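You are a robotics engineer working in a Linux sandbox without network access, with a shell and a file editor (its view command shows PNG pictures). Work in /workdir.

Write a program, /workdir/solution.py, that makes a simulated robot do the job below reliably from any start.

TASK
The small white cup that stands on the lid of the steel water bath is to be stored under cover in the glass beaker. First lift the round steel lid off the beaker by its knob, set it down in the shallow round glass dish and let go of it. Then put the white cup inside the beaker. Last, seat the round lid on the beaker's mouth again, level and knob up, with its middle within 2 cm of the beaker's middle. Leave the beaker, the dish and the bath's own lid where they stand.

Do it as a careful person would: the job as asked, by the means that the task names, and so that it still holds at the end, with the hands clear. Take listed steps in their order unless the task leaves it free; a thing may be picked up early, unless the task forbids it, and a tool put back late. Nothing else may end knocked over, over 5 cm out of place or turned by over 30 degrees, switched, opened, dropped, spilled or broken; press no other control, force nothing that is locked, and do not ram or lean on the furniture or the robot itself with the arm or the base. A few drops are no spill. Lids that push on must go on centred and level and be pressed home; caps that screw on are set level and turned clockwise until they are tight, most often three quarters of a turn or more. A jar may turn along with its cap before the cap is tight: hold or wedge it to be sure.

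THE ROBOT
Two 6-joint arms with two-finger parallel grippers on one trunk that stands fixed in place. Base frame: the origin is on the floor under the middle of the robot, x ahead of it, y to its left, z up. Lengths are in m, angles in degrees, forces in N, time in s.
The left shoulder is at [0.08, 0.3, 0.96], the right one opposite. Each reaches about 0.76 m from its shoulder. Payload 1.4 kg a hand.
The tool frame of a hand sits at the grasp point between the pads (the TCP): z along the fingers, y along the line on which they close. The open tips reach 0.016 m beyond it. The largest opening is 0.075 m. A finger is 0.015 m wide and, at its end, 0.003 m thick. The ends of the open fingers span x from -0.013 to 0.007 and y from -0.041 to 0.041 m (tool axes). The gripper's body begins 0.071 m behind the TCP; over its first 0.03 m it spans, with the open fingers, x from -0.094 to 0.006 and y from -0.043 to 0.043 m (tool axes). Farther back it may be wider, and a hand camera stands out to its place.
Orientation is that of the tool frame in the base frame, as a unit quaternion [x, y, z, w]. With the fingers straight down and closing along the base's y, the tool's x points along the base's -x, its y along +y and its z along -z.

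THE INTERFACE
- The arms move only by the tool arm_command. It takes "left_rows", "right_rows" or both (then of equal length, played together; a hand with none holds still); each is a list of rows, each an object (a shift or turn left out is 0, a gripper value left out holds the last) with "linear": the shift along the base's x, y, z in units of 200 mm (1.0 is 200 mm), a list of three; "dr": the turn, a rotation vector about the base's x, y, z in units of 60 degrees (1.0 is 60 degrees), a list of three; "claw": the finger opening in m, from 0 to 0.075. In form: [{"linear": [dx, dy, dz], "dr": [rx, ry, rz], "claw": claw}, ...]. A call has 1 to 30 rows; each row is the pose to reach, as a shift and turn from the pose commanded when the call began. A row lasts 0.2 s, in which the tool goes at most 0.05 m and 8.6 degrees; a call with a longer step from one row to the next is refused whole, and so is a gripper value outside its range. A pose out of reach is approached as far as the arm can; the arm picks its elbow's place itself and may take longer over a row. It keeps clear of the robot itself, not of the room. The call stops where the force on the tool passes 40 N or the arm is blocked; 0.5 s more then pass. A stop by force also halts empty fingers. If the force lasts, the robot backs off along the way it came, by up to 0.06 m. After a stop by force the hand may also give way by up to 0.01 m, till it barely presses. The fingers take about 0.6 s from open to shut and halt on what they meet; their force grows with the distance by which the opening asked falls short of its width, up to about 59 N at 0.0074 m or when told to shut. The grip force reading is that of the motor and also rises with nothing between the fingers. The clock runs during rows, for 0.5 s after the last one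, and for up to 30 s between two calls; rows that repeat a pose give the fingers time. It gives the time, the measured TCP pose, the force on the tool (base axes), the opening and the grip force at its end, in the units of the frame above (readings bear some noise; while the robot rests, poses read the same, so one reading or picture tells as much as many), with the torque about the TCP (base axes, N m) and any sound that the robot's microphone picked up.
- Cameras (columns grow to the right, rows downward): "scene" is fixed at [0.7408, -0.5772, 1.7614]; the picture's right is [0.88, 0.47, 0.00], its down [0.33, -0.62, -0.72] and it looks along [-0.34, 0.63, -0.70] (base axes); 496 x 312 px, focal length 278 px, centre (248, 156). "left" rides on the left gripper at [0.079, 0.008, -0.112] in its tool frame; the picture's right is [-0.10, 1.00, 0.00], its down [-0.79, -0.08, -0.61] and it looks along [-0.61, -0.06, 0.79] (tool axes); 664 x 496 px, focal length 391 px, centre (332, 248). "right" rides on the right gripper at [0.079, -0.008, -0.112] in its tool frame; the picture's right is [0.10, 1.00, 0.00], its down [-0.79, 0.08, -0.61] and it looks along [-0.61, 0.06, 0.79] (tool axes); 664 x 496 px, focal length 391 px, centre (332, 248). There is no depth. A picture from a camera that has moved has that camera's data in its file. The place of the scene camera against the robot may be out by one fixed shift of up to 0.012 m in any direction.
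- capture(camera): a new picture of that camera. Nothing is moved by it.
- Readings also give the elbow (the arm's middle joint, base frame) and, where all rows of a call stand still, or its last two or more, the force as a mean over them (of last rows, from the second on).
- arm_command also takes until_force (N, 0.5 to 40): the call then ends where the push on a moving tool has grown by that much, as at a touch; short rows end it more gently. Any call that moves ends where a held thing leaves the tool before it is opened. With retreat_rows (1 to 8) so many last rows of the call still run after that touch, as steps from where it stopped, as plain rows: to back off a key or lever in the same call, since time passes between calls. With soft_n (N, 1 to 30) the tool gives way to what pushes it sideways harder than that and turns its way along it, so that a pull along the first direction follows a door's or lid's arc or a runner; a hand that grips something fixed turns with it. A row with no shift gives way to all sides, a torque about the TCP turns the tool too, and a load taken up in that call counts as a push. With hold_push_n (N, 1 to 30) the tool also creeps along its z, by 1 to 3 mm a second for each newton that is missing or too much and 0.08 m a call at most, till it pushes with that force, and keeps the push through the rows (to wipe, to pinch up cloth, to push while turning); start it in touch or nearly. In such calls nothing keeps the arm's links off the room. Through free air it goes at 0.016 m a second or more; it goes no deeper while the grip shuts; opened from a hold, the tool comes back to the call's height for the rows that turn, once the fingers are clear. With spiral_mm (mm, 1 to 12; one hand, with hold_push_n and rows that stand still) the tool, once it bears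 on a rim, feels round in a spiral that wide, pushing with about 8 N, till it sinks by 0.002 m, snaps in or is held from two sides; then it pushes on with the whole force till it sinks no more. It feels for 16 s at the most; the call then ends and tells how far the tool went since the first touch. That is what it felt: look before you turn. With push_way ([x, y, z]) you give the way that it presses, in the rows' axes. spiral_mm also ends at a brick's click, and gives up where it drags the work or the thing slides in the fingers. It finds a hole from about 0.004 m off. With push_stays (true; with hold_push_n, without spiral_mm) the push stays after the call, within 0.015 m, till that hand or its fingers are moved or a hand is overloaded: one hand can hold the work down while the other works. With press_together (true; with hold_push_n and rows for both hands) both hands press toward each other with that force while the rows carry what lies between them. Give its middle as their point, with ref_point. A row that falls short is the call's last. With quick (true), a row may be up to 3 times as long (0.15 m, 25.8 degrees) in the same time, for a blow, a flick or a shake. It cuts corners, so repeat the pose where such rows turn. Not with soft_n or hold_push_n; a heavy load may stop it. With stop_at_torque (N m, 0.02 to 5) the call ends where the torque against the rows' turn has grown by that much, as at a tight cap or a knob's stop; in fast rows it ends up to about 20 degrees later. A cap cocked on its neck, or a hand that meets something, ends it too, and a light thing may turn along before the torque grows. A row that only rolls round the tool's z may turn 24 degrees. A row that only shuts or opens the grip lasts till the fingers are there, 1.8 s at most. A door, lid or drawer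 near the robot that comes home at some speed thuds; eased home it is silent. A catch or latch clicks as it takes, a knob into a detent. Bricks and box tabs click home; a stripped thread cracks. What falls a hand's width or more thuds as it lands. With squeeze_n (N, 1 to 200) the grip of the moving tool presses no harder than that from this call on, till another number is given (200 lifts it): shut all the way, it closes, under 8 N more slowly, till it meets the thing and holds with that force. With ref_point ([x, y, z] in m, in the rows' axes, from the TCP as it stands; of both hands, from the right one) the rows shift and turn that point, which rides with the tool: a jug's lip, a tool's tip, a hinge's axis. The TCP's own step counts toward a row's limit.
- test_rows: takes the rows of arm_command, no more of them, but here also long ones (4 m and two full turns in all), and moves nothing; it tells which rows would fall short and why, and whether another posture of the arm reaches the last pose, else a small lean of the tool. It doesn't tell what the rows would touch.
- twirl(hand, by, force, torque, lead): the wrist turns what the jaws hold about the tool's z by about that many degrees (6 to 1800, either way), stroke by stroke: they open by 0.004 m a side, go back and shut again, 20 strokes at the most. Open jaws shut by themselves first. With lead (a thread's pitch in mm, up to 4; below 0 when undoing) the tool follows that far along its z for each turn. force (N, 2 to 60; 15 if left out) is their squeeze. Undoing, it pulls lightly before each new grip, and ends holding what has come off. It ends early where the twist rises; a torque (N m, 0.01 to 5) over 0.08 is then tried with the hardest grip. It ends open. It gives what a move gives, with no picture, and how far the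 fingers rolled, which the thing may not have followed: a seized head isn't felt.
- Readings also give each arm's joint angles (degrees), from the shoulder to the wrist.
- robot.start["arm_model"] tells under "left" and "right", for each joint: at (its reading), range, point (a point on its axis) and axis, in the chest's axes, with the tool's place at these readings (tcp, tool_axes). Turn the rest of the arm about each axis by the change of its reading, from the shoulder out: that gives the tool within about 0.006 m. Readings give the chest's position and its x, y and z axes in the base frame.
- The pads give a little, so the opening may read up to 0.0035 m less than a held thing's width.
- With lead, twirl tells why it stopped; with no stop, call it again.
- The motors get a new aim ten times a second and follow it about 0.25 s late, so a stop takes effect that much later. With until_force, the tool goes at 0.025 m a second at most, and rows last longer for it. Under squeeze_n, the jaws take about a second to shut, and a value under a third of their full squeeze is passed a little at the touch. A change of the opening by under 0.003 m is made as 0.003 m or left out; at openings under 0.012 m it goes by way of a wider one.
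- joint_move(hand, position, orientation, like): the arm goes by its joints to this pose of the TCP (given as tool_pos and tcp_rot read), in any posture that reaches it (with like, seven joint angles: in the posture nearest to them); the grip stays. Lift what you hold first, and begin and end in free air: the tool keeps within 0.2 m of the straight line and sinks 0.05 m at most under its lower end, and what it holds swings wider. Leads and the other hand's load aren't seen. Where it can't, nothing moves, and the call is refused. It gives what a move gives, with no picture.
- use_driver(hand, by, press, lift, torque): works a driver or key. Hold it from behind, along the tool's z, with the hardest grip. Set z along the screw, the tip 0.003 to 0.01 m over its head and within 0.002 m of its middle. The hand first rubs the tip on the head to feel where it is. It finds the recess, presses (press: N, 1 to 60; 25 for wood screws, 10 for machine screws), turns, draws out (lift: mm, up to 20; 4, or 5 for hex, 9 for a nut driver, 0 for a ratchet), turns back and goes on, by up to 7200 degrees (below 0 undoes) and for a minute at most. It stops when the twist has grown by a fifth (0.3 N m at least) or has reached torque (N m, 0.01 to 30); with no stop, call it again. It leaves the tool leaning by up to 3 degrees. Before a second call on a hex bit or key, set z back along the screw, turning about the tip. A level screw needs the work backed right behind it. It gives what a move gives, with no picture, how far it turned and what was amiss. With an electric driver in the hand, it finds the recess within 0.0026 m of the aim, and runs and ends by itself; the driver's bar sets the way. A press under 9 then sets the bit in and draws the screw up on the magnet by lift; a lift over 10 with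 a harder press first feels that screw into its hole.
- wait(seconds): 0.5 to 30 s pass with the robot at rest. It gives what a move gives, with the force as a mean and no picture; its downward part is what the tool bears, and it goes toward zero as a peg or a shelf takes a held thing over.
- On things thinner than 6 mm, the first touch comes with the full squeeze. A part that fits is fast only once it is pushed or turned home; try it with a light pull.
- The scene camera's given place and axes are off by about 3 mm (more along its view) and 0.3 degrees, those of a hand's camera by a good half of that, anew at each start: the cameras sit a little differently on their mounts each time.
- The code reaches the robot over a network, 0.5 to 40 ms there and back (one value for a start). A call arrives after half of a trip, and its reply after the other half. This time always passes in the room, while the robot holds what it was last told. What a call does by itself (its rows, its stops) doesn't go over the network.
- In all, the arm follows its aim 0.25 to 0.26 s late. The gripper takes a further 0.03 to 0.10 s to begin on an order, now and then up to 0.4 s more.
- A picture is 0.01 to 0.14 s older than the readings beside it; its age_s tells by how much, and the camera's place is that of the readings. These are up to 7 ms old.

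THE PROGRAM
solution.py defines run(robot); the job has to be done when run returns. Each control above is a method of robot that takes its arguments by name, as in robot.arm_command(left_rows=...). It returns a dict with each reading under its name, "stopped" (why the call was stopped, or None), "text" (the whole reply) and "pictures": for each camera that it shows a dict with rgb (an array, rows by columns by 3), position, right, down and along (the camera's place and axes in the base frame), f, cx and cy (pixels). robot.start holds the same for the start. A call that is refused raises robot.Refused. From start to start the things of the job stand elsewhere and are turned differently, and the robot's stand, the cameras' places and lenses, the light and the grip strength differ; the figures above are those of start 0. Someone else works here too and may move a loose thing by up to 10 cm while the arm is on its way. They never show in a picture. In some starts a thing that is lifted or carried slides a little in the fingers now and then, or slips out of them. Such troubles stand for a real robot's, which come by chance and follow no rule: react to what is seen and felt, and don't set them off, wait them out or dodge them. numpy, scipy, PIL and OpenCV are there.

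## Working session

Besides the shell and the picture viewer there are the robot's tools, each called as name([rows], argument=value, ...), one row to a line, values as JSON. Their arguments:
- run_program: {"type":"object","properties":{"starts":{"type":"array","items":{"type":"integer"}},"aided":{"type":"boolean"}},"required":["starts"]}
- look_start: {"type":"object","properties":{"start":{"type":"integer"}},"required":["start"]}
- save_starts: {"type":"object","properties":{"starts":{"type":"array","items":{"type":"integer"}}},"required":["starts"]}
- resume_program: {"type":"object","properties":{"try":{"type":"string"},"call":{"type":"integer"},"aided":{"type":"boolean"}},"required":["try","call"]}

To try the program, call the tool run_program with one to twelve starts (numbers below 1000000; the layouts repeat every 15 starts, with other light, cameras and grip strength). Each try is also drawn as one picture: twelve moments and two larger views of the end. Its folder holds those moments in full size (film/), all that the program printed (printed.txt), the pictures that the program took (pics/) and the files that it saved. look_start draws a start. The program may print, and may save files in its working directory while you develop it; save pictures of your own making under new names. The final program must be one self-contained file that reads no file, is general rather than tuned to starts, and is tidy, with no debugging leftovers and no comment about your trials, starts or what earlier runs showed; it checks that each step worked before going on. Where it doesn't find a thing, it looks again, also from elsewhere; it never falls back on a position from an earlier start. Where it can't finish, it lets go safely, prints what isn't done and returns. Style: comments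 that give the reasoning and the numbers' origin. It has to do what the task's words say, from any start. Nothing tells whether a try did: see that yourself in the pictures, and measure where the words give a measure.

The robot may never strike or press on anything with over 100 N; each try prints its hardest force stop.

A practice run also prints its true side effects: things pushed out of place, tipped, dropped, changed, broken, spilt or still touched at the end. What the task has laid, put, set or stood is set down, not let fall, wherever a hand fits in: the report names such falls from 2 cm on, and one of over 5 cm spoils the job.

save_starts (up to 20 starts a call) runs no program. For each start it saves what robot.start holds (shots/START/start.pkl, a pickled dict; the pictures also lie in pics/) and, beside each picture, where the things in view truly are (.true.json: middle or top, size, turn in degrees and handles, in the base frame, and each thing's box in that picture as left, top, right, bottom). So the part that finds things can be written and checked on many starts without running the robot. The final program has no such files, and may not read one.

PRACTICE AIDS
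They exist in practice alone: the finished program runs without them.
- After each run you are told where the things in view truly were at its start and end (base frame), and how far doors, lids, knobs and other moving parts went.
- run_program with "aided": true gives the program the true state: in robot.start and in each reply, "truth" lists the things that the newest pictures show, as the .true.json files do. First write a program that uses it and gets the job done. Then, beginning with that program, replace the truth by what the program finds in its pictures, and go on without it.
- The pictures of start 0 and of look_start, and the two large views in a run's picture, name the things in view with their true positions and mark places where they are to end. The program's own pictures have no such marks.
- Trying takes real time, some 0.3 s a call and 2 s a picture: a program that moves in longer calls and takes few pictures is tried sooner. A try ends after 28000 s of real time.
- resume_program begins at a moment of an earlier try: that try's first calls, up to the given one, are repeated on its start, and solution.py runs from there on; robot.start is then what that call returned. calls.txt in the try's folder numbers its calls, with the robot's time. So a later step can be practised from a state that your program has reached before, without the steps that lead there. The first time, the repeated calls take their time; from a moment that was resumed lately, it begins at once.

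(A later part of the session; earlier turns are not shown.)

View /workdir/dev/m0.png

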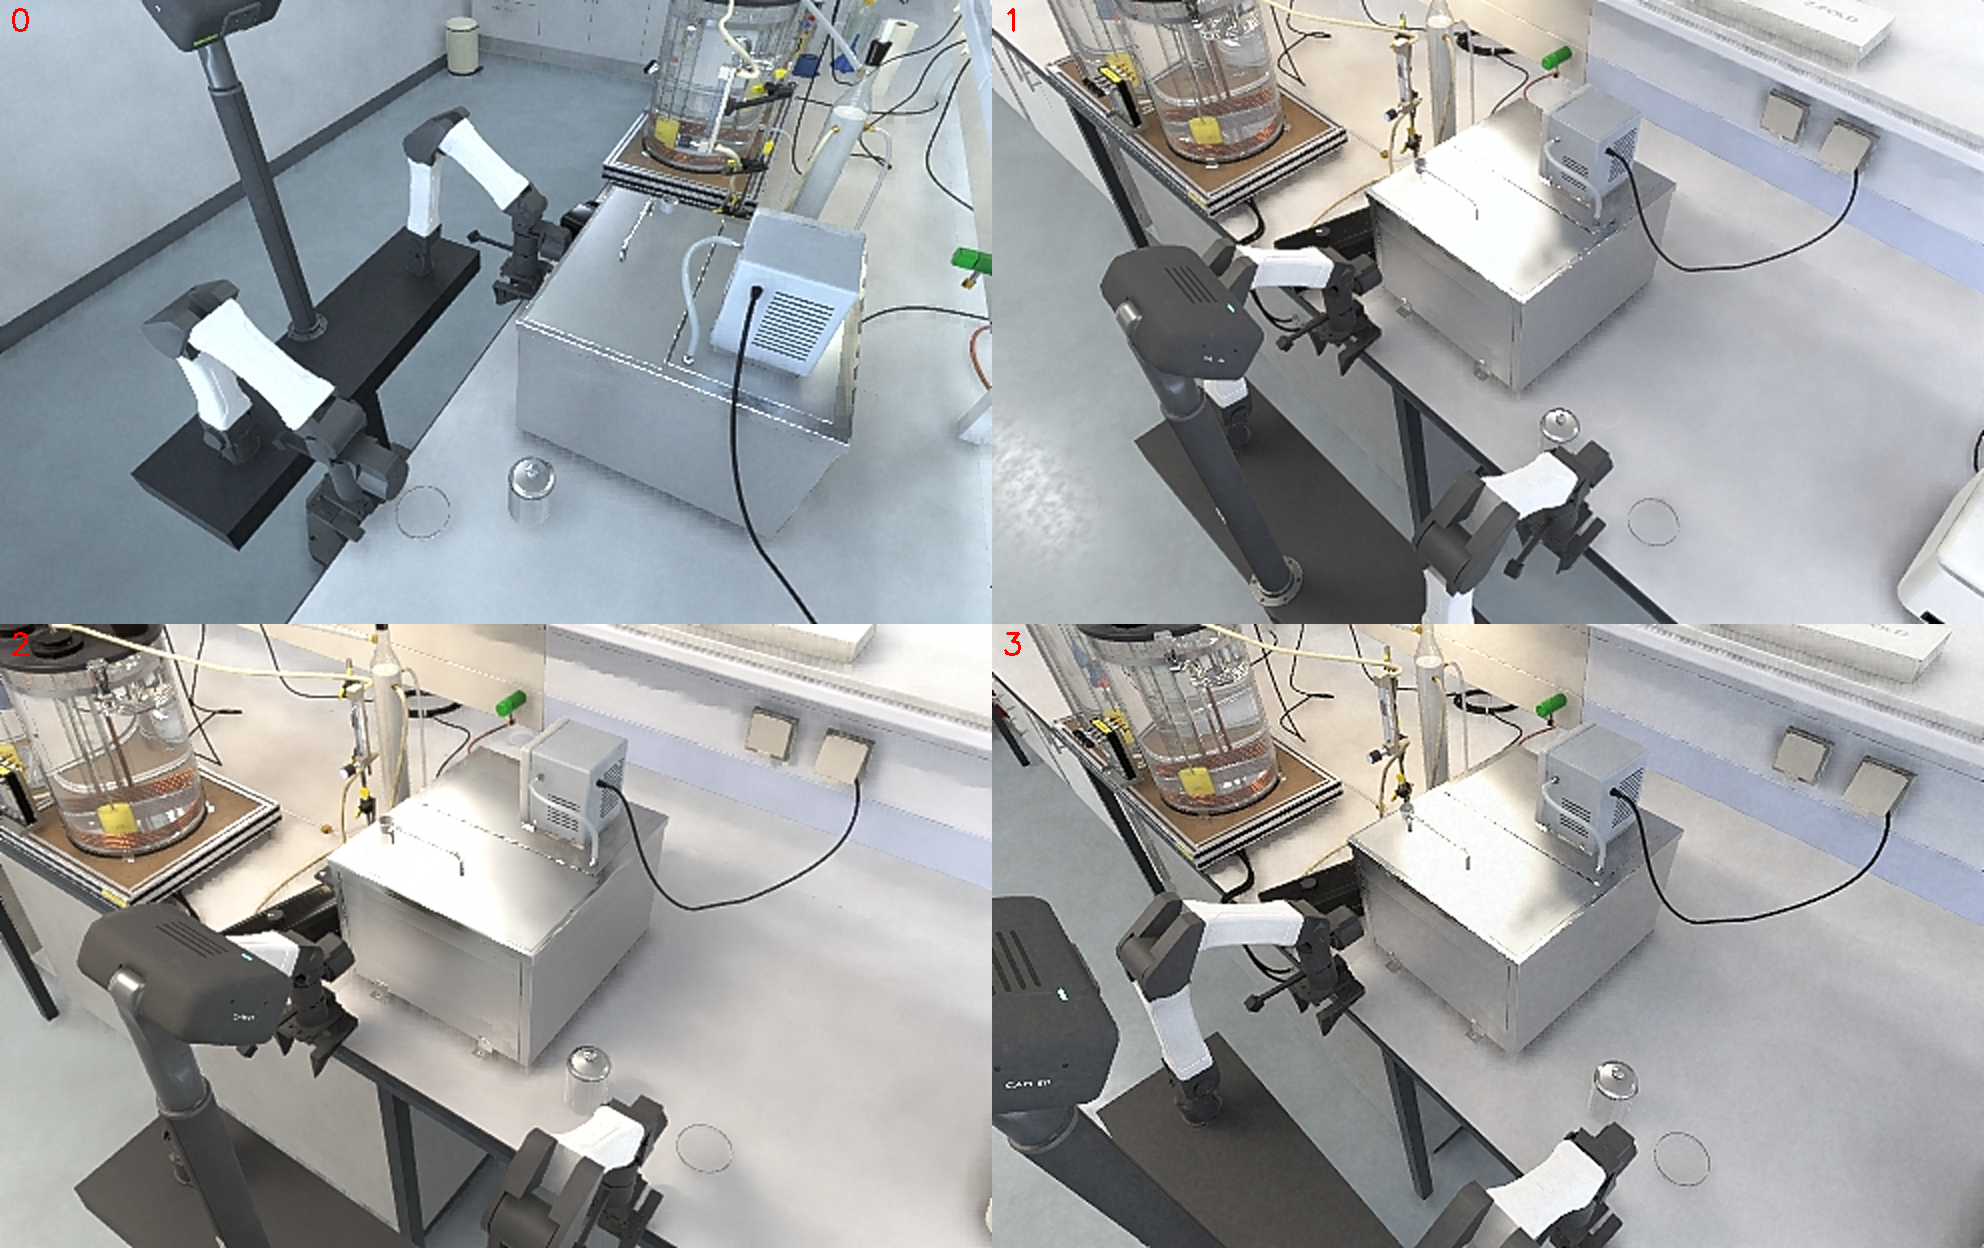

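View /workdir/dev/m1.png

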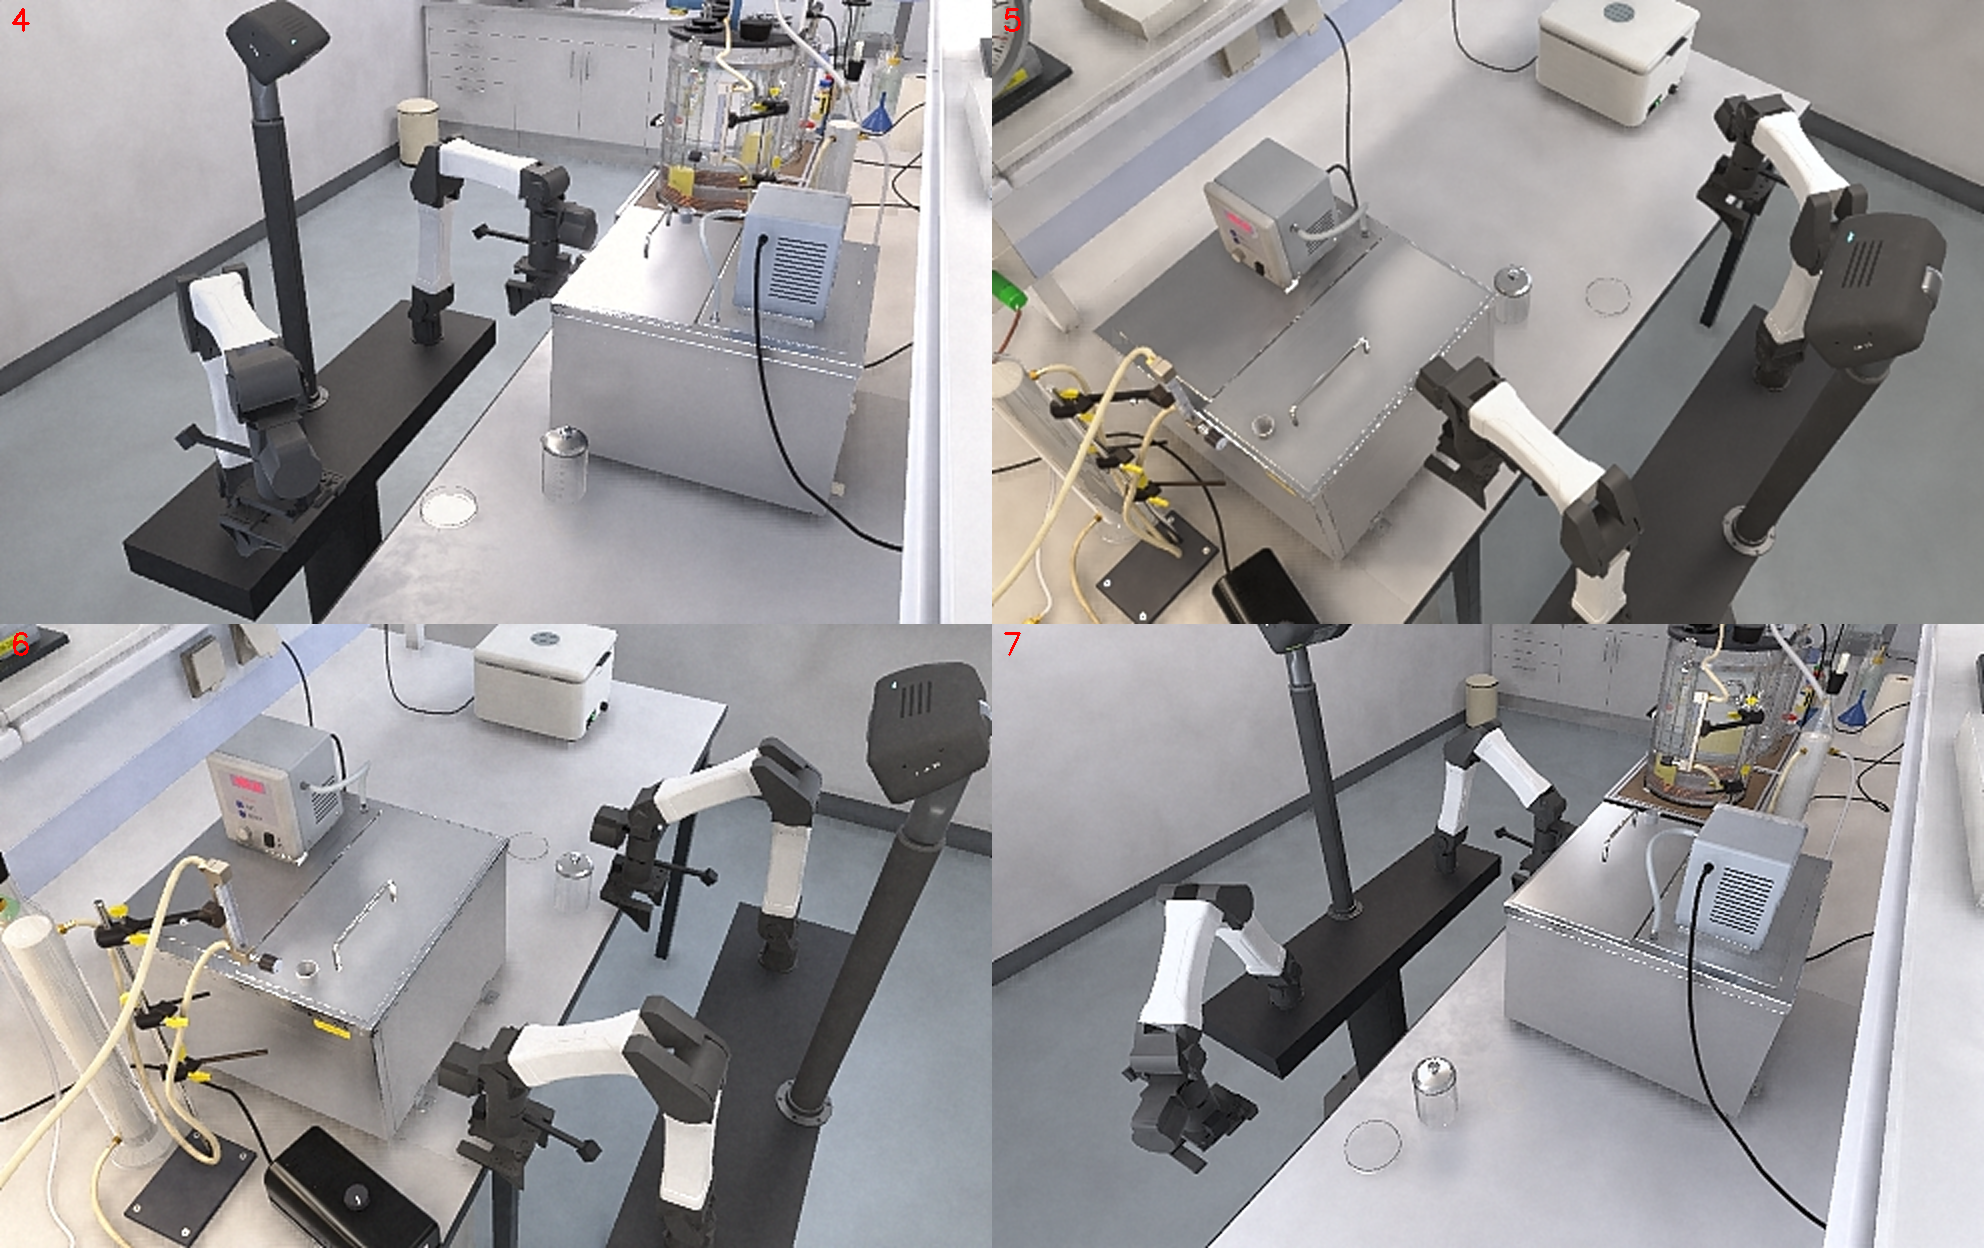

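View /workdir/dev/m2.png

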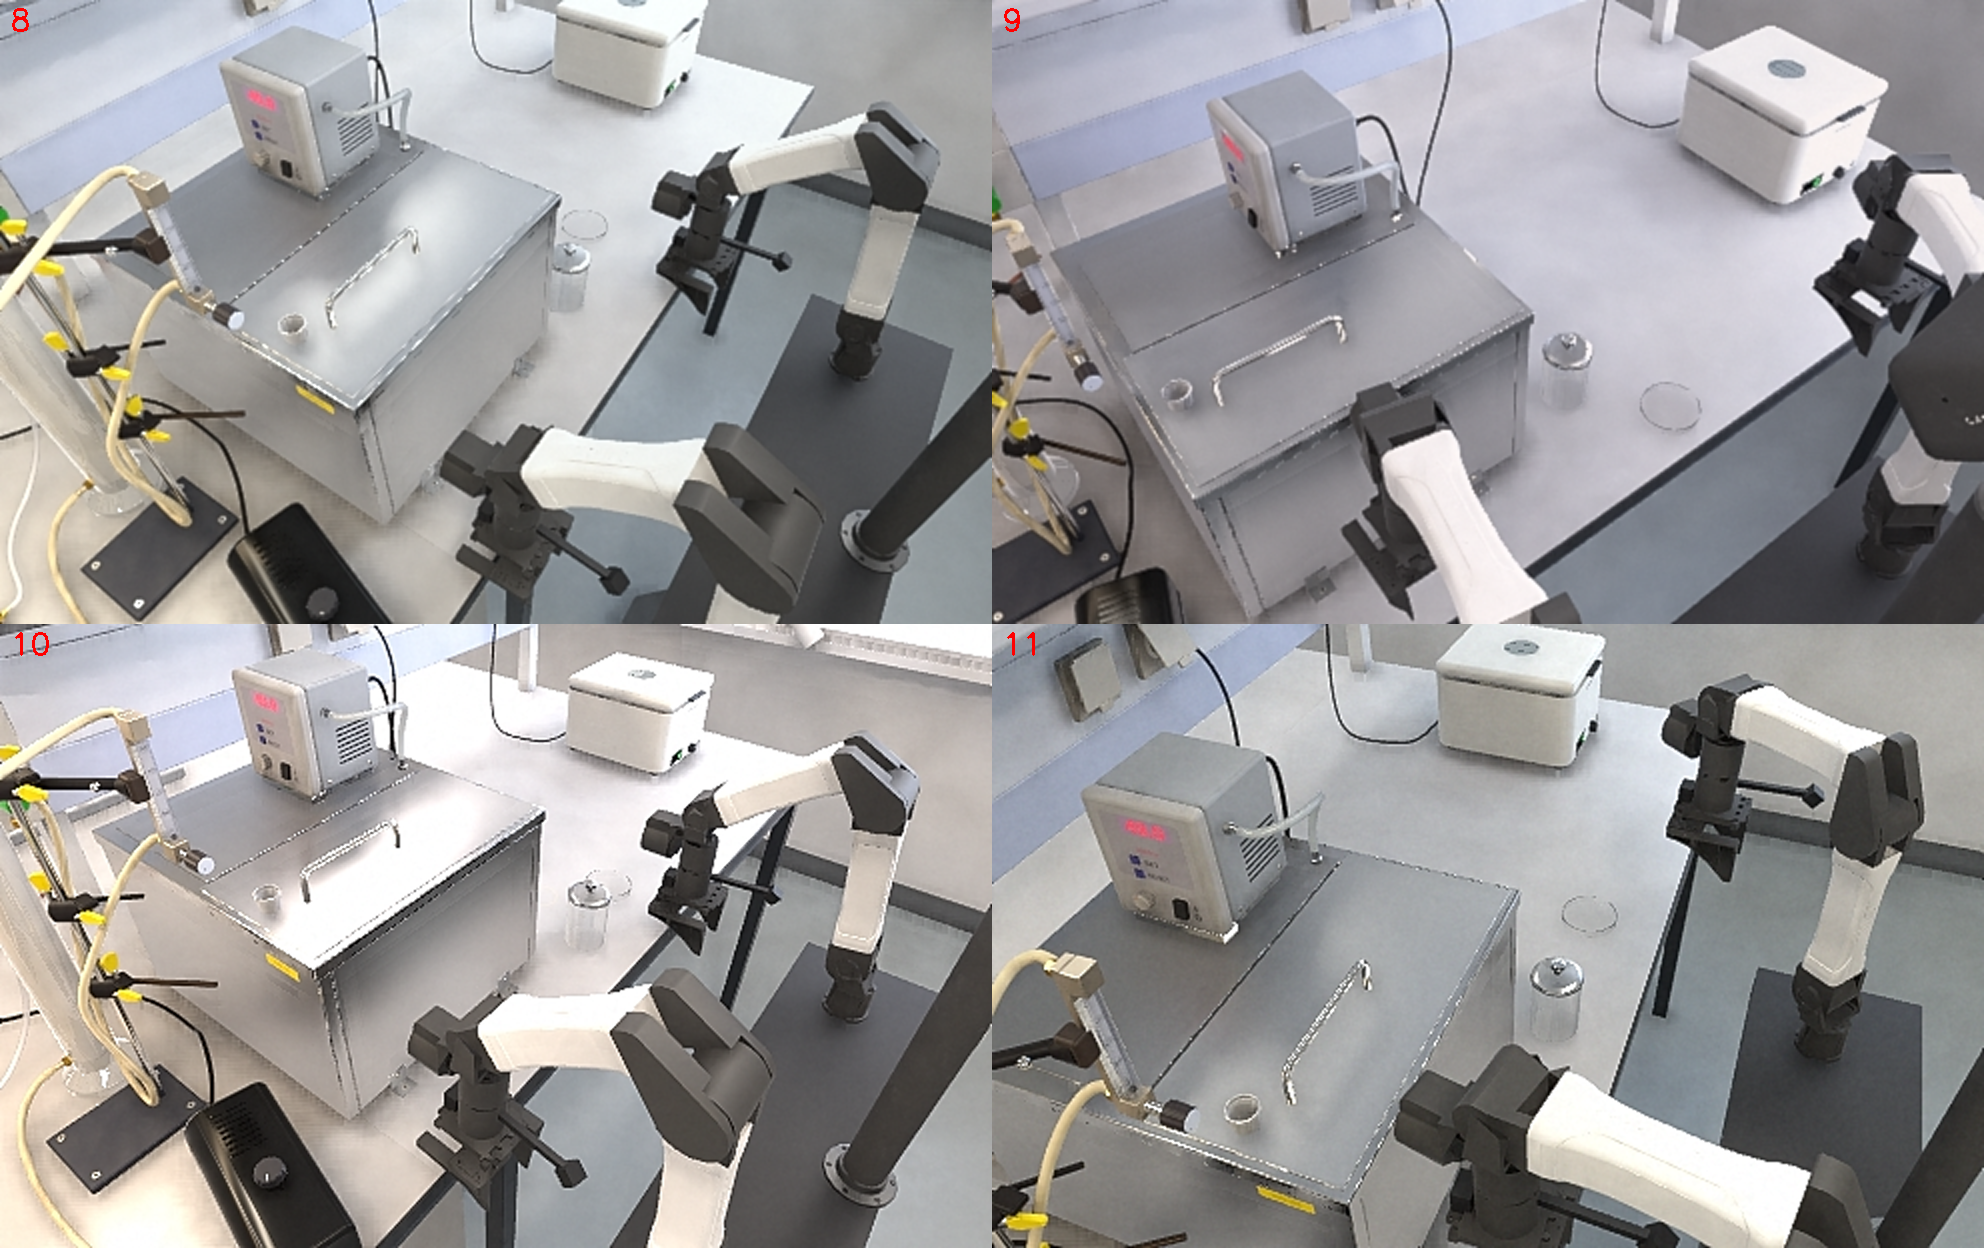

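View /workdir/dev/m3.png

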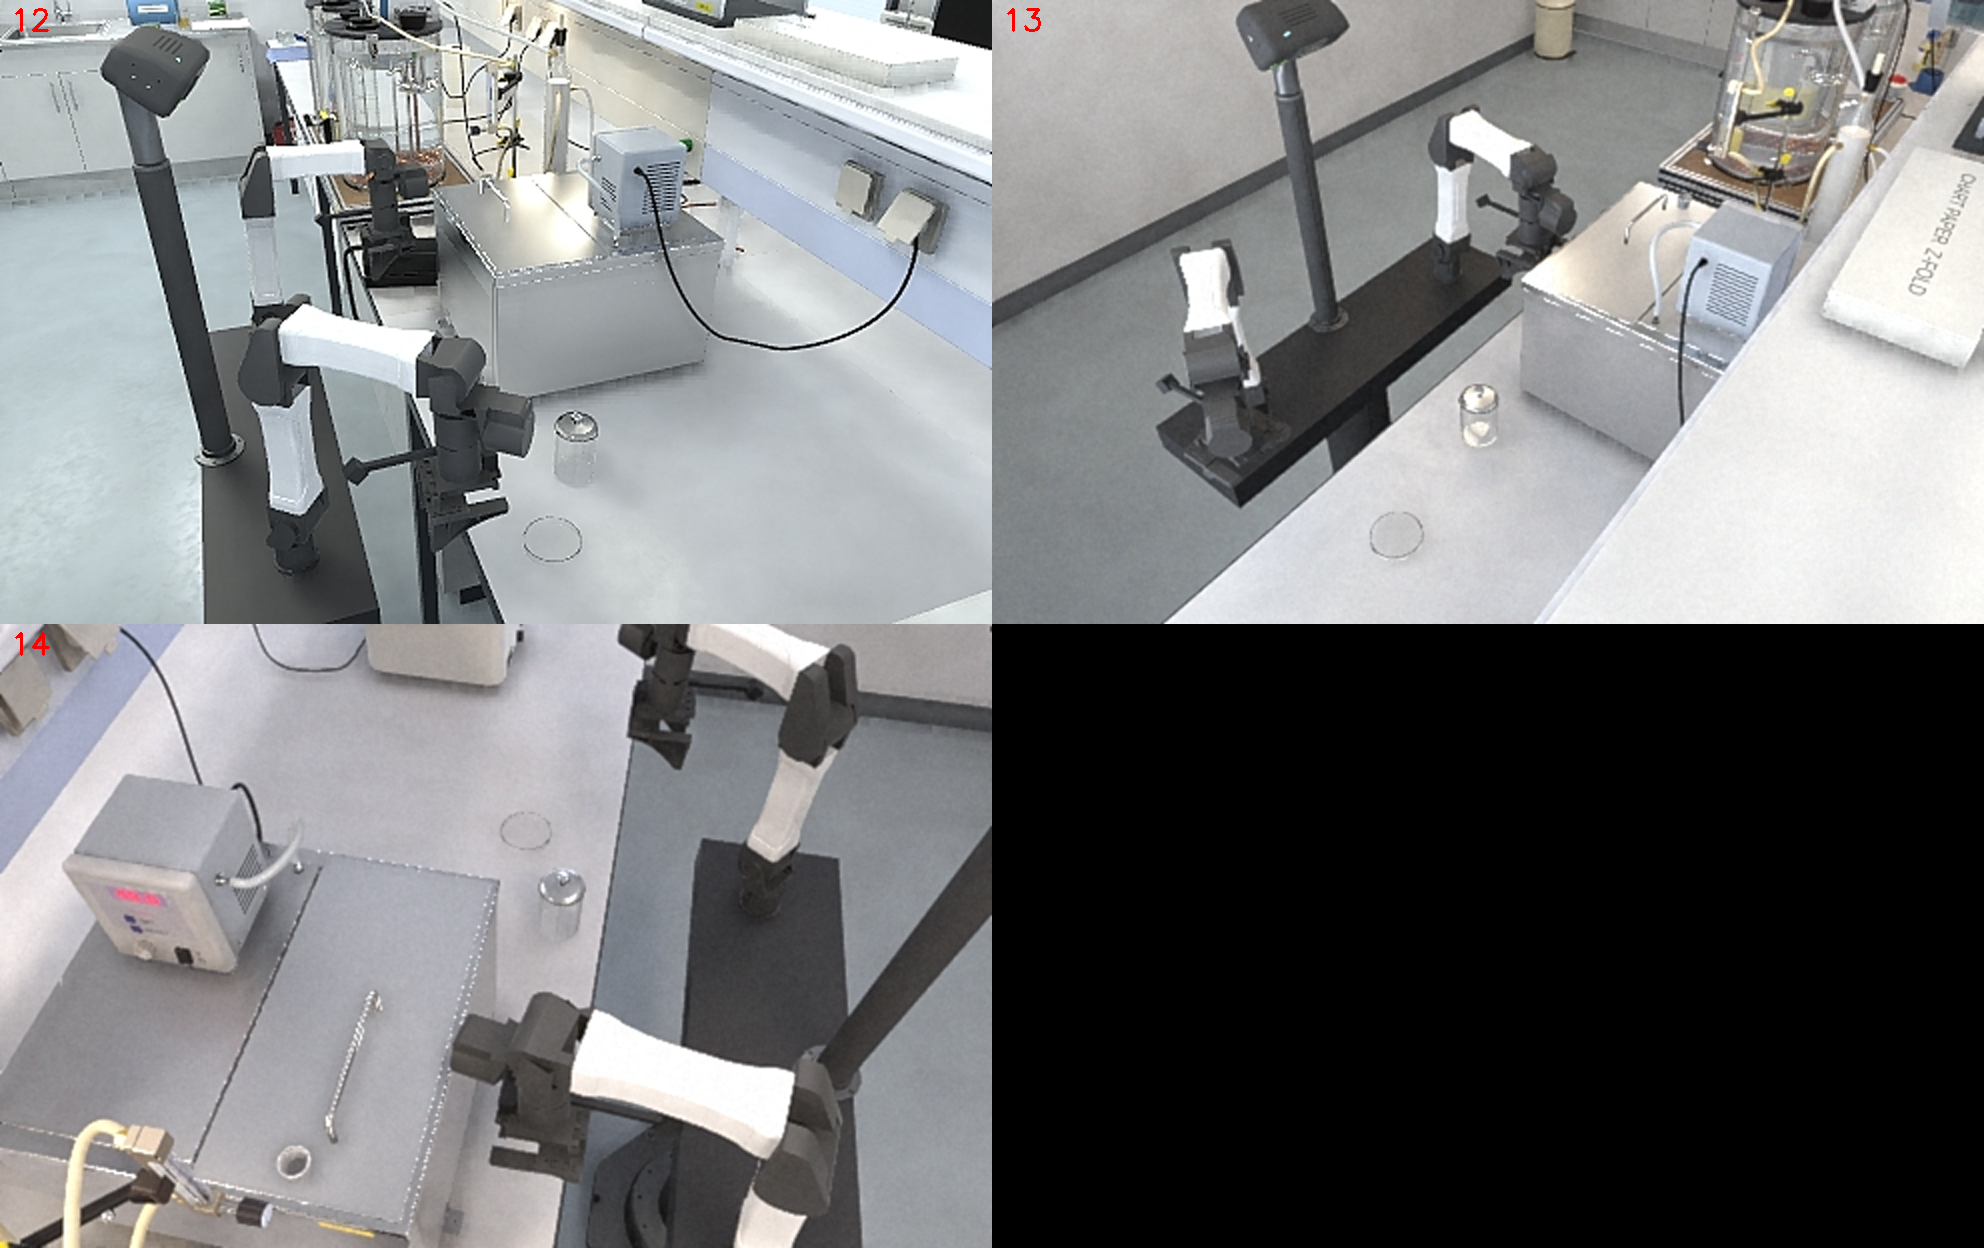

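```bash
cd /workdir; python3 -c "
import pickle, numpy as np
for s in range(15):
    d=pickle.load(open(f'shots/{s}/start.pkl','rb'))
    print(s,d['left_tool_pos'],d['left_tcp_rot'],d['left_joint angles'],'|',d['right_tool_pos'],d['right_tcp_rot'],d['right_joint angles'],d['chest position'])
    for c in ('left','right'):
        p=d['pictures'][c]
        from scipy.spatial.transform import Rotation as R
        Rt=R.from_quat(d[c+'_tcp_rot']).as_matrix()
        print('     ',c,p['rgb'].shape,p['f'],np.round(Rt.T@(p['position']-d[c+'_tool_pos']),4),np.round(Rt.T@p['along'],3),np.round(Rt.T@p['right'],3))
"
```

```text
0 [0.3067, 0.2999, 0.8847] [0.004, 1.0, 0.002, 0.003] [0.3, 7.9, 0.0, 118.3, 53.6, 90.3, -0.3] | [0.3067, -0.2998, 0.8845] [-0.004, 1.0, -0.002, 0.003] [0.3, 7.9, 0.0, 118.3, 53.5, 90.2, -0.3] [-0.0001, 0.0, 0.9599]
      left (496, 664, 3) 391.1 [ 0.0787  0.0089 -0.1126] [-0.608 -0.059  0.792] [-0.097  0.995 -0.001]
      right (496, 664, 3) 391.1 [ 0.08   -0.0076 -0.1117] [-0.608  0.061  0.792] [0.101 0.995 0.   ]
1 [0.307, 0.2993, 0.8843] [0.004, 1.0, 0.0, 0.003] [0.2, 8.0, 0.0, 118.3, 53.4, 90.0, -0.2] | [0.3032, -0.2985, 0.8842] [-0.003, 1.0, 0.003, -0.004] [0.1, 8.0, 0.0, 118.4, 54.1, 89.7, -0.3] [0.0001, -0.0001, 0.9599]
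      left (496, 664, 3) 391.1 [ 0.0796  0.007  -0.1126] [-0.609 -0.06   0.791] [-0.098  0.995  0.   ]
      right (496, 664, 3) 391.1 [ 0.078  -0.0084 -0.1118] [-0.608  0.06   0.792] [ 0.097  0.995 -0.   ]
2 [0.3036, 0.3001, 0.887] [0.005, 1.0, 0.004, -0.004] [0.3, 7.7, 0.0, 118.1, 54.6, 90.4, -0.3] | [0.3072, -0.2995, 0.8845] [-0.005, 1.0, -0.002, 0.003] [0.4, 7.9, 0.0, 118.3, 53.3, 90.3, -0.2] [0.0, -0.0002, 0.9599]
      left (496, 664, 3) 391.1 [ 0.0791  0.007  -0.1125] [-0.609 -0.062  0.79 ] [-0.098  0.995  0.003]
      right (496, 664, 3) 391.1 [ 0.0782 -0.0072 -0.1115] [-0.61   0.058  0.791] [0.097 0.995 0.003]
3 [0.307, 0.3025, 0.8848] [-0.001, 1.0, 0.003, 0.004] [-0.3, 7.9, 0.0, 118.3, 53.5, 90.4, -0.2] | [0.308, -0.2999, 0.8845] [0.0, 1.0, 0.004, 0.005] [-0.3, 7.9, 0.0, 118.2, 53.2, 89.5, -0.3] [0.0, -0.0, 0.9599]
      left (496, 664, 3) 391.1 [ 0.0792  0.0067 -0.1129] [-0.608 -0.06   0.791] [-0.099  0.995 -0.   ]
      right (496, 664, 3) 391.1 [ 0.078  -0.0083 -0.1118] [-0.61   0.059  0.79 ] [0.097 0.995 0.   ]
4 [0.2994, 0.2442, 1.0337] [0.0, 1.0, -0.004, 0.003] [10.9, 4.4, 0.0, 87.7, 87.5, 89.7, 11.0] | [0.2367, -0.4631, 1.0346] [0.003, 1.0, -0.005, 0.0] [-36.2, 1.3, 0.0, 90.8, 87.6, 90.4, -36.0] [0.0, -0.0001, 0.96]
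      left (496, 664, 3) 391.1 [ 0.078   0.0064 -0.1126] [-0.608 -0.058  0.792] [-0.097  0.995 -0.002]
      right (496, 664, 3) 391.1 [ 0.0782 -0.0074 -0.1115] [-0.608  0.061  0.791] [ 0.099  0.995 -0.001]
5 [0.3007, 0.2462, 1.0332] [-0.001, 1.0, 0.002, 0.005] [10.9, 4.4, 0.0, 87.7, 87.3, 90.3, 11.0] | [0.2369, -0.4632, 1.0346] [0.002, 1.0, -0.005, 0.0] [-36.2, 1.4, 0.0, 90.8, 87.6, 90.5, -36.0] [-0.0001, 0.0, 0.9601]
      left (496, 664, 3) 391.1 [ 0.078   0.008  -0.1126] [-0.609 -0.062  0.791] [-0.099  0.995  0.002]
      right (496, 664, 3) 391.1 [ 0.0794 -0.0067 -0.1116] [-0.608  0.058  0.792] [0.096 0.995 0.001]
6 [0.3051, 0.2981, 0.8847] [0.004, 1.0, -0.003, 0.0] [0.2, 7.9, 0.0, 118.4, 53.7, 89.7, -0.2] | [0.306, -0.2991, 0.8844] [-0.003, 1.0, 0.003, 0.001] [0.1, 7.9, 0.0, 118.3, 53.6, 89.7, -0.3] [0.0001, -0.0001, 0.96]
      left (496, 664, 3) 391.1 [ 0.0801  0.0078 -0.1122] [-0.61  -0.058  0.79 ] [-0.097  0.995 -0.002]
      right (496, 664, 3) 391.1 [ 0.079  -0.0086 -0.1116] [-0.61  0.06  0.79] [ 0.097  0.995 -0.001]
7 [0.3089, 0.2982, 0.8858] [0.005, 1.0, -0.003, 0.008] [0.3, 7.7, 0.0, 118.1, 53.3, 89.7, -0.3] | [0.1884, -0.6243, 0.8863] [0.002, 1.0, -0.006, -0.001] [-61.8, 23.3, 0.0, 98.0, 58.2, 90.4, -61.6] [-0.0001, -0.0, 0.9599]
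      left (496, 664, 3) 391.1 [ 0.0778  0.0083 -0.1126] [-0.609 -0.06   0.791] [-0.099  0.995 -0.001]
      right (496, 664, 3) 391.1 [ 0.0797 -0.0067 -0.1116] [-0.61   0.06   0.791] [0.097 0.995 0.   ]
8 [0.3052, 0.3001, 0.8848] [0.004, 1.0, 0.003, -0.001] [0.2, 8.0, 0.0, 118.3, 53.8, 90.4, -0.2] | [0.3074, -0.2995, 0.8845] [-0.005, 1.0, -0.003, 0.003] [0.4, 7.9, 0.0, 118.3, 53.4, 90.3, -0.2] [-0.0, -0.0001, 0.96]
      left (496, 664, 3) 391.1 [ 0.0781  0.0073 -0.1122] [-0.61 -0.06  0.79] [-0.098  0.995 -0.   ]
      right (496, 664, 3) 391.1 [ 0.0789 -0.0068 -0.1115] [-0.61  0.06  0.79] [ 0.097  0.995 -0.   ]
9 [0.2994, 0.2466, 1.0329] [-0.001, 1.0, 0.003, 0.001] [10.9, 4.5, 0.0, 87.8, 87.7, 90.4, 11.0] | [0.237, -0.4637, 1.0349] [0.002, 1.0, -0.006, 0.0] [-36.2, 1.3, 0.0, 90.7, 87.5, 90.6, -36.0] [-0.0001, -0.0002, 0.9601]
      left (496, 664, 3) 391.1 [ 0.0801  0.0079 -0.1124] [-0.609 -0.059  0.791] [-0.099  0.995 -0.002]
      right (496, 664, 3) 391.1 [ 0.0793 -0.0085 -0.1115] [-0.609  0.06   0.791] [ 0.098  0.995 -0.   ]
10 [0.3031, 0.3004, 0.8884] [0.004, 1.0, 0.004, -0.004] [0.3, 7.6, 0.0, 117.9, 55.0, 90.5, -0.2] | [0.3071, -0.2995, 0.8843] [-0.005, 1.0, -0.003, 0.004] [0.3, 7.9, 0.0, 118.3, 53.4, 90.3, -0.2] [0.0001, 0.0, 0.96]
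      left (496, 664, 3) 391.1 [ 0.0797  0.0071 -0.1126] [-0.609 -0.061  0.791] [-0.098  0.995  0.   ]
      right (496, 664, 3) 391.1 [ 0.0786 -0.0084 -0.1121] [-0.609  0.06   0.791] [ 0.096  0.995 -0.001]
11 [0.299, 0.2442, 1.0332] [0.0, 1.0, -0.004, 0.001] [10.9, 4.4, 0.0, 87.8, 87.5, 89.5, 10.9] | [0.237, -0.4635, 1.0348] [0.002, 1.0, -0.005, 0.001] [-36.2, 1.3, 0.0, 90.7, 87.5, 90.4, -36.0] [0.0, -0.0001, 0.96]
      left (496, 664, 3) 391.1 [ 0.0787  0.0065 -0.1125] [-0.61 -0.06  0.79] [-0.097  0.995  0.001]
      right (496, 664, 3) 391.1 [ 0.0781 -0.007  -0.1115] [-0.61   0.059  0.79 ] [0.098 0.995 0.001]
12 [0.3056, 0.2981, 1.0335] [0.003, 1.0, -0.004, 0.002] [0.2, 4.7, 0.0, 87.4, 87.7, 89.5, -0.2] | [0.2382, -0.4611, 1.0345] [0.001, 1.0, 0.001, 0.003] [-36.1, 1.3, 0.0, 90.7, 87.7, 89.7, -36.0] [0.0, -0.0001, 0.9601]
      left (496, 664, 3) 391.1 [ 0.0778  0.007  -0.1124] [-0.607 -0.061  0.792] [-0.097  0.995  0.002]
      right (496, 664, 3) 391.1 [ 0.0783 -0.0064 -0.1114] [-0.609  0.059  0.791] [0.097 0.995 0.001]
13 [0.2992, 0.2461, 1.0329] [0.001, 1.0, 0.003, 0.002] [11.0, 4.5, 0.0, 87.8, 87.7, 90.3, 10.9] | [0.2382, -0.4613, 1.034] [0.003, 1.0, 0.0, 0.003] [-36.2, 1.4, 0.0, 90.8, 87.5, 89.7, -35.9] [-0.0001, 0.0001, 0.9599]
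      left (496, 664, 3) 391.1 [ 0.0802  0.0068 -0.113 ] [-0.609 -0.059  0.791] [-0.096  0.995  0.   ]
      right (496, 664, 3) 391.1 [ 0.0781 -0.0087 -0.1114] [-0.61   0.062  0.79 ] [ 0.099  0.995 -0.001]
14 [0.3052, 0.2452, 1.033] [-0.002, 1.0, 0.0, 0.016] [10.9, 4.4, 0.0, 87.6, 86.3, 90.3, 11.1] | [0.2367, -0.4629, 1.0346] [0.003, 1.0, -0.004, 0.0] [-36.2, 1.3, 0.0, 90.7, 87.6, 90.4, -35.9] [0.0002, -0.0, 0.9603]
      left (496, 664, 3) 391.1 [ 0.078   0.0082 -0.1127] [-0.608 -0.061  0.791] [-0.097  0.995  0.001]
      right (496, 664, 3) 391.1 [ 0.0795 -0.0071 -0.1117] [-0.609  0.059  0.791] [0.098 0.995 0.002]
```

```bash
cd /workdir; cat > dev/crop.py <<'E'
import cv2, numpy as np, pickle, json
rows=[]
for name in ('lab beaker','petri dish','small white cup'):
  for g in range(2):
    ims=[]
    for s in range(g*8,g*8+8):
        im=np.zeros((240,240,3),np.uint8)
        if s<15:
            d=pickle.load(open(f'shots/{s}/start.pkl','rb'))
            T=json.load(open(f'shots/{s}/pics/000_scene.true.json'))['things']
            for t in T:
                if t['name']==name and 'box' in t:
                    b=t['box'];cx=(b[0]+b[2])/2;cy=(b[1]+b[3])/2
                    w=60 if name!='small white cup' else 40
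                    c=cv2.getRectSubPix(d['pictures']['scene']['rgb'],(w,w),(int(cx)+.5,int(cy)+.5))
                    im=cv2.resize(c[:,:,::-1],(240,240),interpolation=cv2.INTER_CUBIC)
            cv2.putText(im,str(s),(10,30),0,1,(0,0,255),2)
        ims.append(im)
    rows.append(np.hstack(ims))
cv2.imwrite('dev/crop.png',np.vstack(rows))
E
python3 dev/crop.py
```

```text
(no output)
```

View /workdir/dev/crop.png

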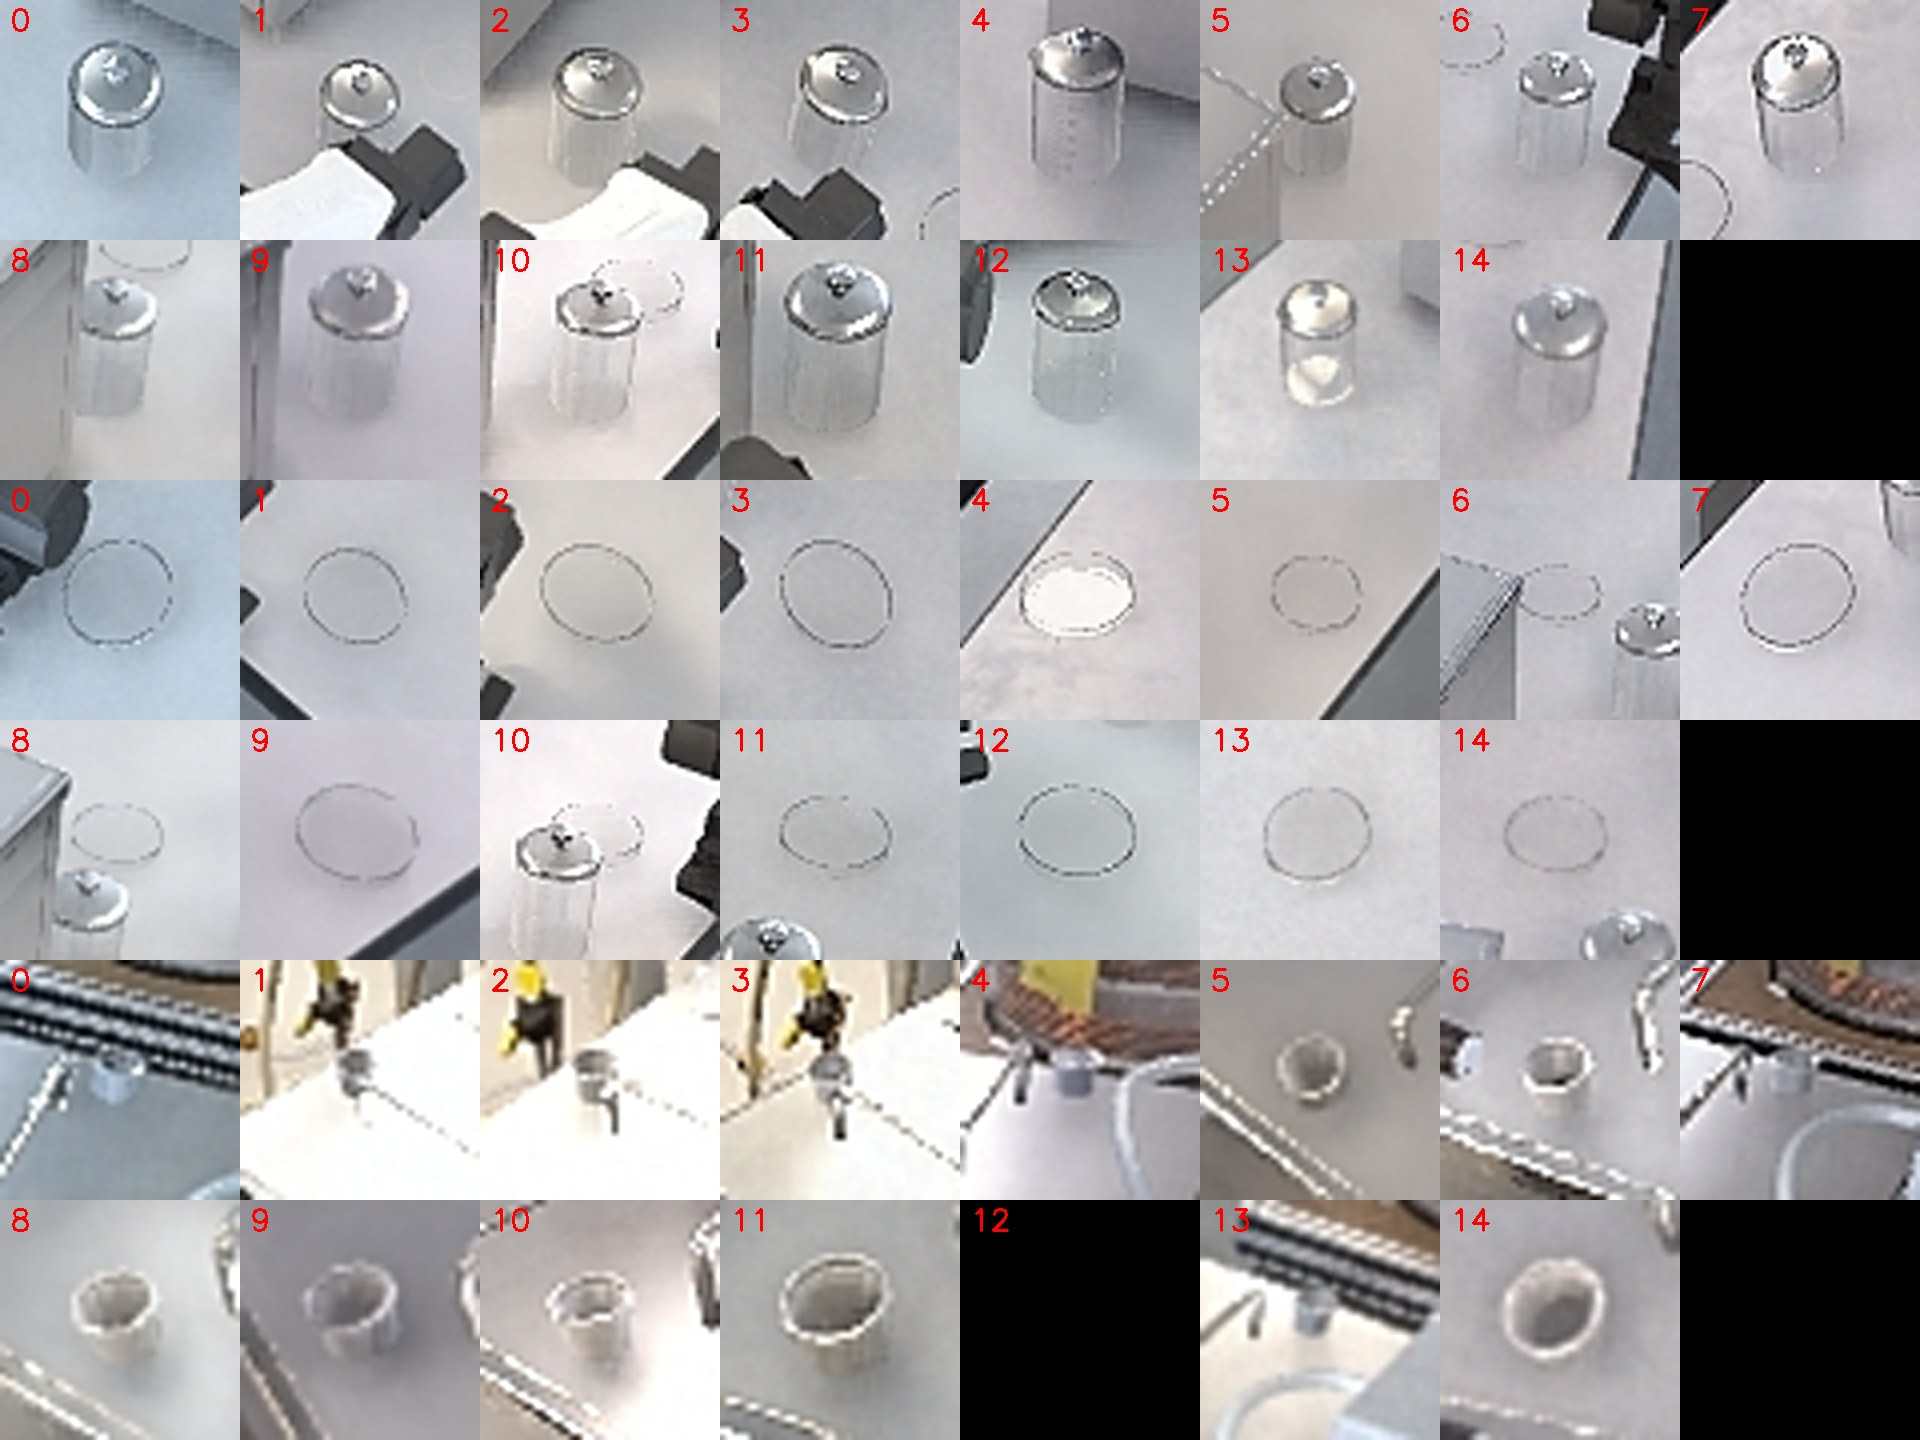

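```bash
cd /workdir; cat > dev/kin.py <<'E'
import numpy as np, pickle
from scipy.spatial.transform import Rotation as Rot
from scipy.optimize import least_squares
class Kin:
    def __init__(s,start,hand):
        m=start['arm_model'][hand]; k=[i for i,a in enumerate(m['axis']) if np.any(a)]
        s.k=k
        s.at=np.radians(m['at'])[k]; s.rng=np.radians(m['range'])[k]
        c=np.array(start['chest position'])
        s.pt=np.array(m['point'])[k]+c; s.ax=np.array(m['axis'])[k]; s.ax/=np.linalg.norm(s.ax,axis=1)[:,None]
        s.tcp=np.array(m['tcp'])+c; s.R=Rot.from_matrix(np.array(m['tool_axes']).T).as_matrix()
    def fk(s,q,full=False):
        R=np.eye(3);t=np.zeros(3);P=[];A=[]
        for i in range(6):
            P.append(R@s.pt[i]+t);A.append(R@s.ax[i])
            r=Rot.from_rotvec(s.ax[i]*(q[i]-s.at[i])).as_matrix()
            t=R@(s.pt[i]-r@s.pt[i])+t;R=R@r
        if full: return R@s.tcp+t,R@s.R,np.array(P),np.array(A)
        return R@s.tcp+t,R@s.R
    def ik(s,p,R,q0=None):
        if q0 is None:
            q0=s.at.copy(); q0[0]=np.arctan2(p[1]-s.pt[0][1],p[0]-s.pt[0][0])*s.ax[0][2]; q0[5]=0
        def f(q):
            a,b=s.fk(q); return np.r_[a-p,0.2*Rot.from_matrix(b@R.T).as_rotvec()]
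        lo=s.rng[:,0].copy(); lo[2]=np.radians(14)
        r=least_squares(f,np.clip(q0,lo+1e-3,s.rng[:,1]-1e-3),bounds=(lo,s.rng[:,1]))
        return r.x,np.linalg.norm(r.fun)
def ori(yaw,pitch,roll=0):
    return Rot.from_euler('z',yaw,degrees=True).as_matrix()@Rot.from_euler('y',-pitch,degrees=True).as_matrix()@np.diag([-1,1,-1.])@Rot.from_euler('z',roll,degrees=True).as_matrix()
if __name__=='__main__':
    d=pickle.load(open('shots/0/start.pkl','rb'))
    L=Kin(d,'left');Rr=Kin(d,'right')
    print(ori(0,30))
    for z in (0.92,0.94,1.0,1.03,1.06,1.1,1.2,1.23,1.26,1.3):
        out=[]
        for p in (0,15,25,35,45,55,60,65,70,80,90):
            ok=[r for r in np.arange(0.2,0.76,0.01) if L.ik(np.array([0.06+r,0.3,z]),ori(0,p))[1]<5e-4]
            out.append(f'{p}:{min(ok):.2f}-{max(ok):.2f}' if ok else f'{p}:--')
        print(z,' '.join(out),flush=True)
E
time python3 dev/kin.py
```

```text
[[-0.8660254  0.         0.5      ]
 [ 0.         1.         0.       ]
 [-0.5        0.        -0.8660254]]
0.92 0:0.20-0.44 15:0.20-0.51 25:0.20-0.55 35:0.20-0.60 45:0.20-0.64 55:0.20-0.69 60:0.20-0.70 65:0.20-0.72 70:0.21-0.74 80:0.32-0.76 90:0.42-0.76
0.94 0:0.20-0.42 15:0.20-0.50 25:0.20-0.55 35:0.20-0.59 45:0.20-0.64 55:0.20-0.68 60:0.20-0.70 65:0.20-0.72 70:0.20-0.73 80:0.31-0.76 90:0.35-0.76
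1.0 0:0.20-0.35 15:0.20-0.46 25:0.20-0.51 35:0.20-0.56 45:0.20-0.61 55:0.20-0.66 60:0.20-0.68 65:0.20-0.70 70:0.20-0.72 80:0.21-0.75 90:0.24-0.76
1.03 0:0.20-0.27 15:0.20-0.43 25:0.20-0.49 35:0.20-0.54 45:0.20-0.59 55:0.20-0.64 60:0.20-0.66 65:0.20-0.69 70:0.20-0.71 80:0.20-0.74 90:0.23-0.76
1.06 0:-- 15:0.20-0.39 25:0.20-0.47 35:0.20-0.52 45:0.20-0.57 55:0.20-0.62 60:0.20-0.65 65:0.20-0.67 70:0.20-0.69 80:0.20-0.73 90:0.21-0.75
1.1 0:-- 15:-- 25:0.20-0.42 35:0.20-0.49 45:0.20-0.54 55:0.20-0.60 60:0.20-0.62 65:0.20-0.65 70:0.20-0.67 80:0.20-0.71 90:0.20-0.74
1.2 0:-- 15:-- 25:-- 35:-- 45:0.20-0.42 55:0.20-0.50 60:0.20-0.53 65:0.20-0.56 70:0.20-0.59 80:0.20-0.65 90:0.20-0.69
1.23 0:-- 15:-- 25:-- 35:-- 45:0.25-0.34 55:0.20-0.45 60:0.20-0.49 65:0.20-0.53 70:0.20-0.56 80:0.20-0.62 90:0.20-0.67
1.26 0:-- 15:-- 25:-- 35:-- 45:-- 55:0.20-0.39 60:0.20-0.44 65:0.20-0.48 70:0.20-0.52 80:0.20-0.59 90:0.20-0.64
1.3 0:-- 15:-- 25:-- 35:-- 45:-- 55:-- 60:0.23-0.34 65:0.20-0.40 70:0.20-0.45 80:0.20-0.54 90:0.20-0.60
real	3m46.624s
user	3m45.798s
sys	0m0.553s
```

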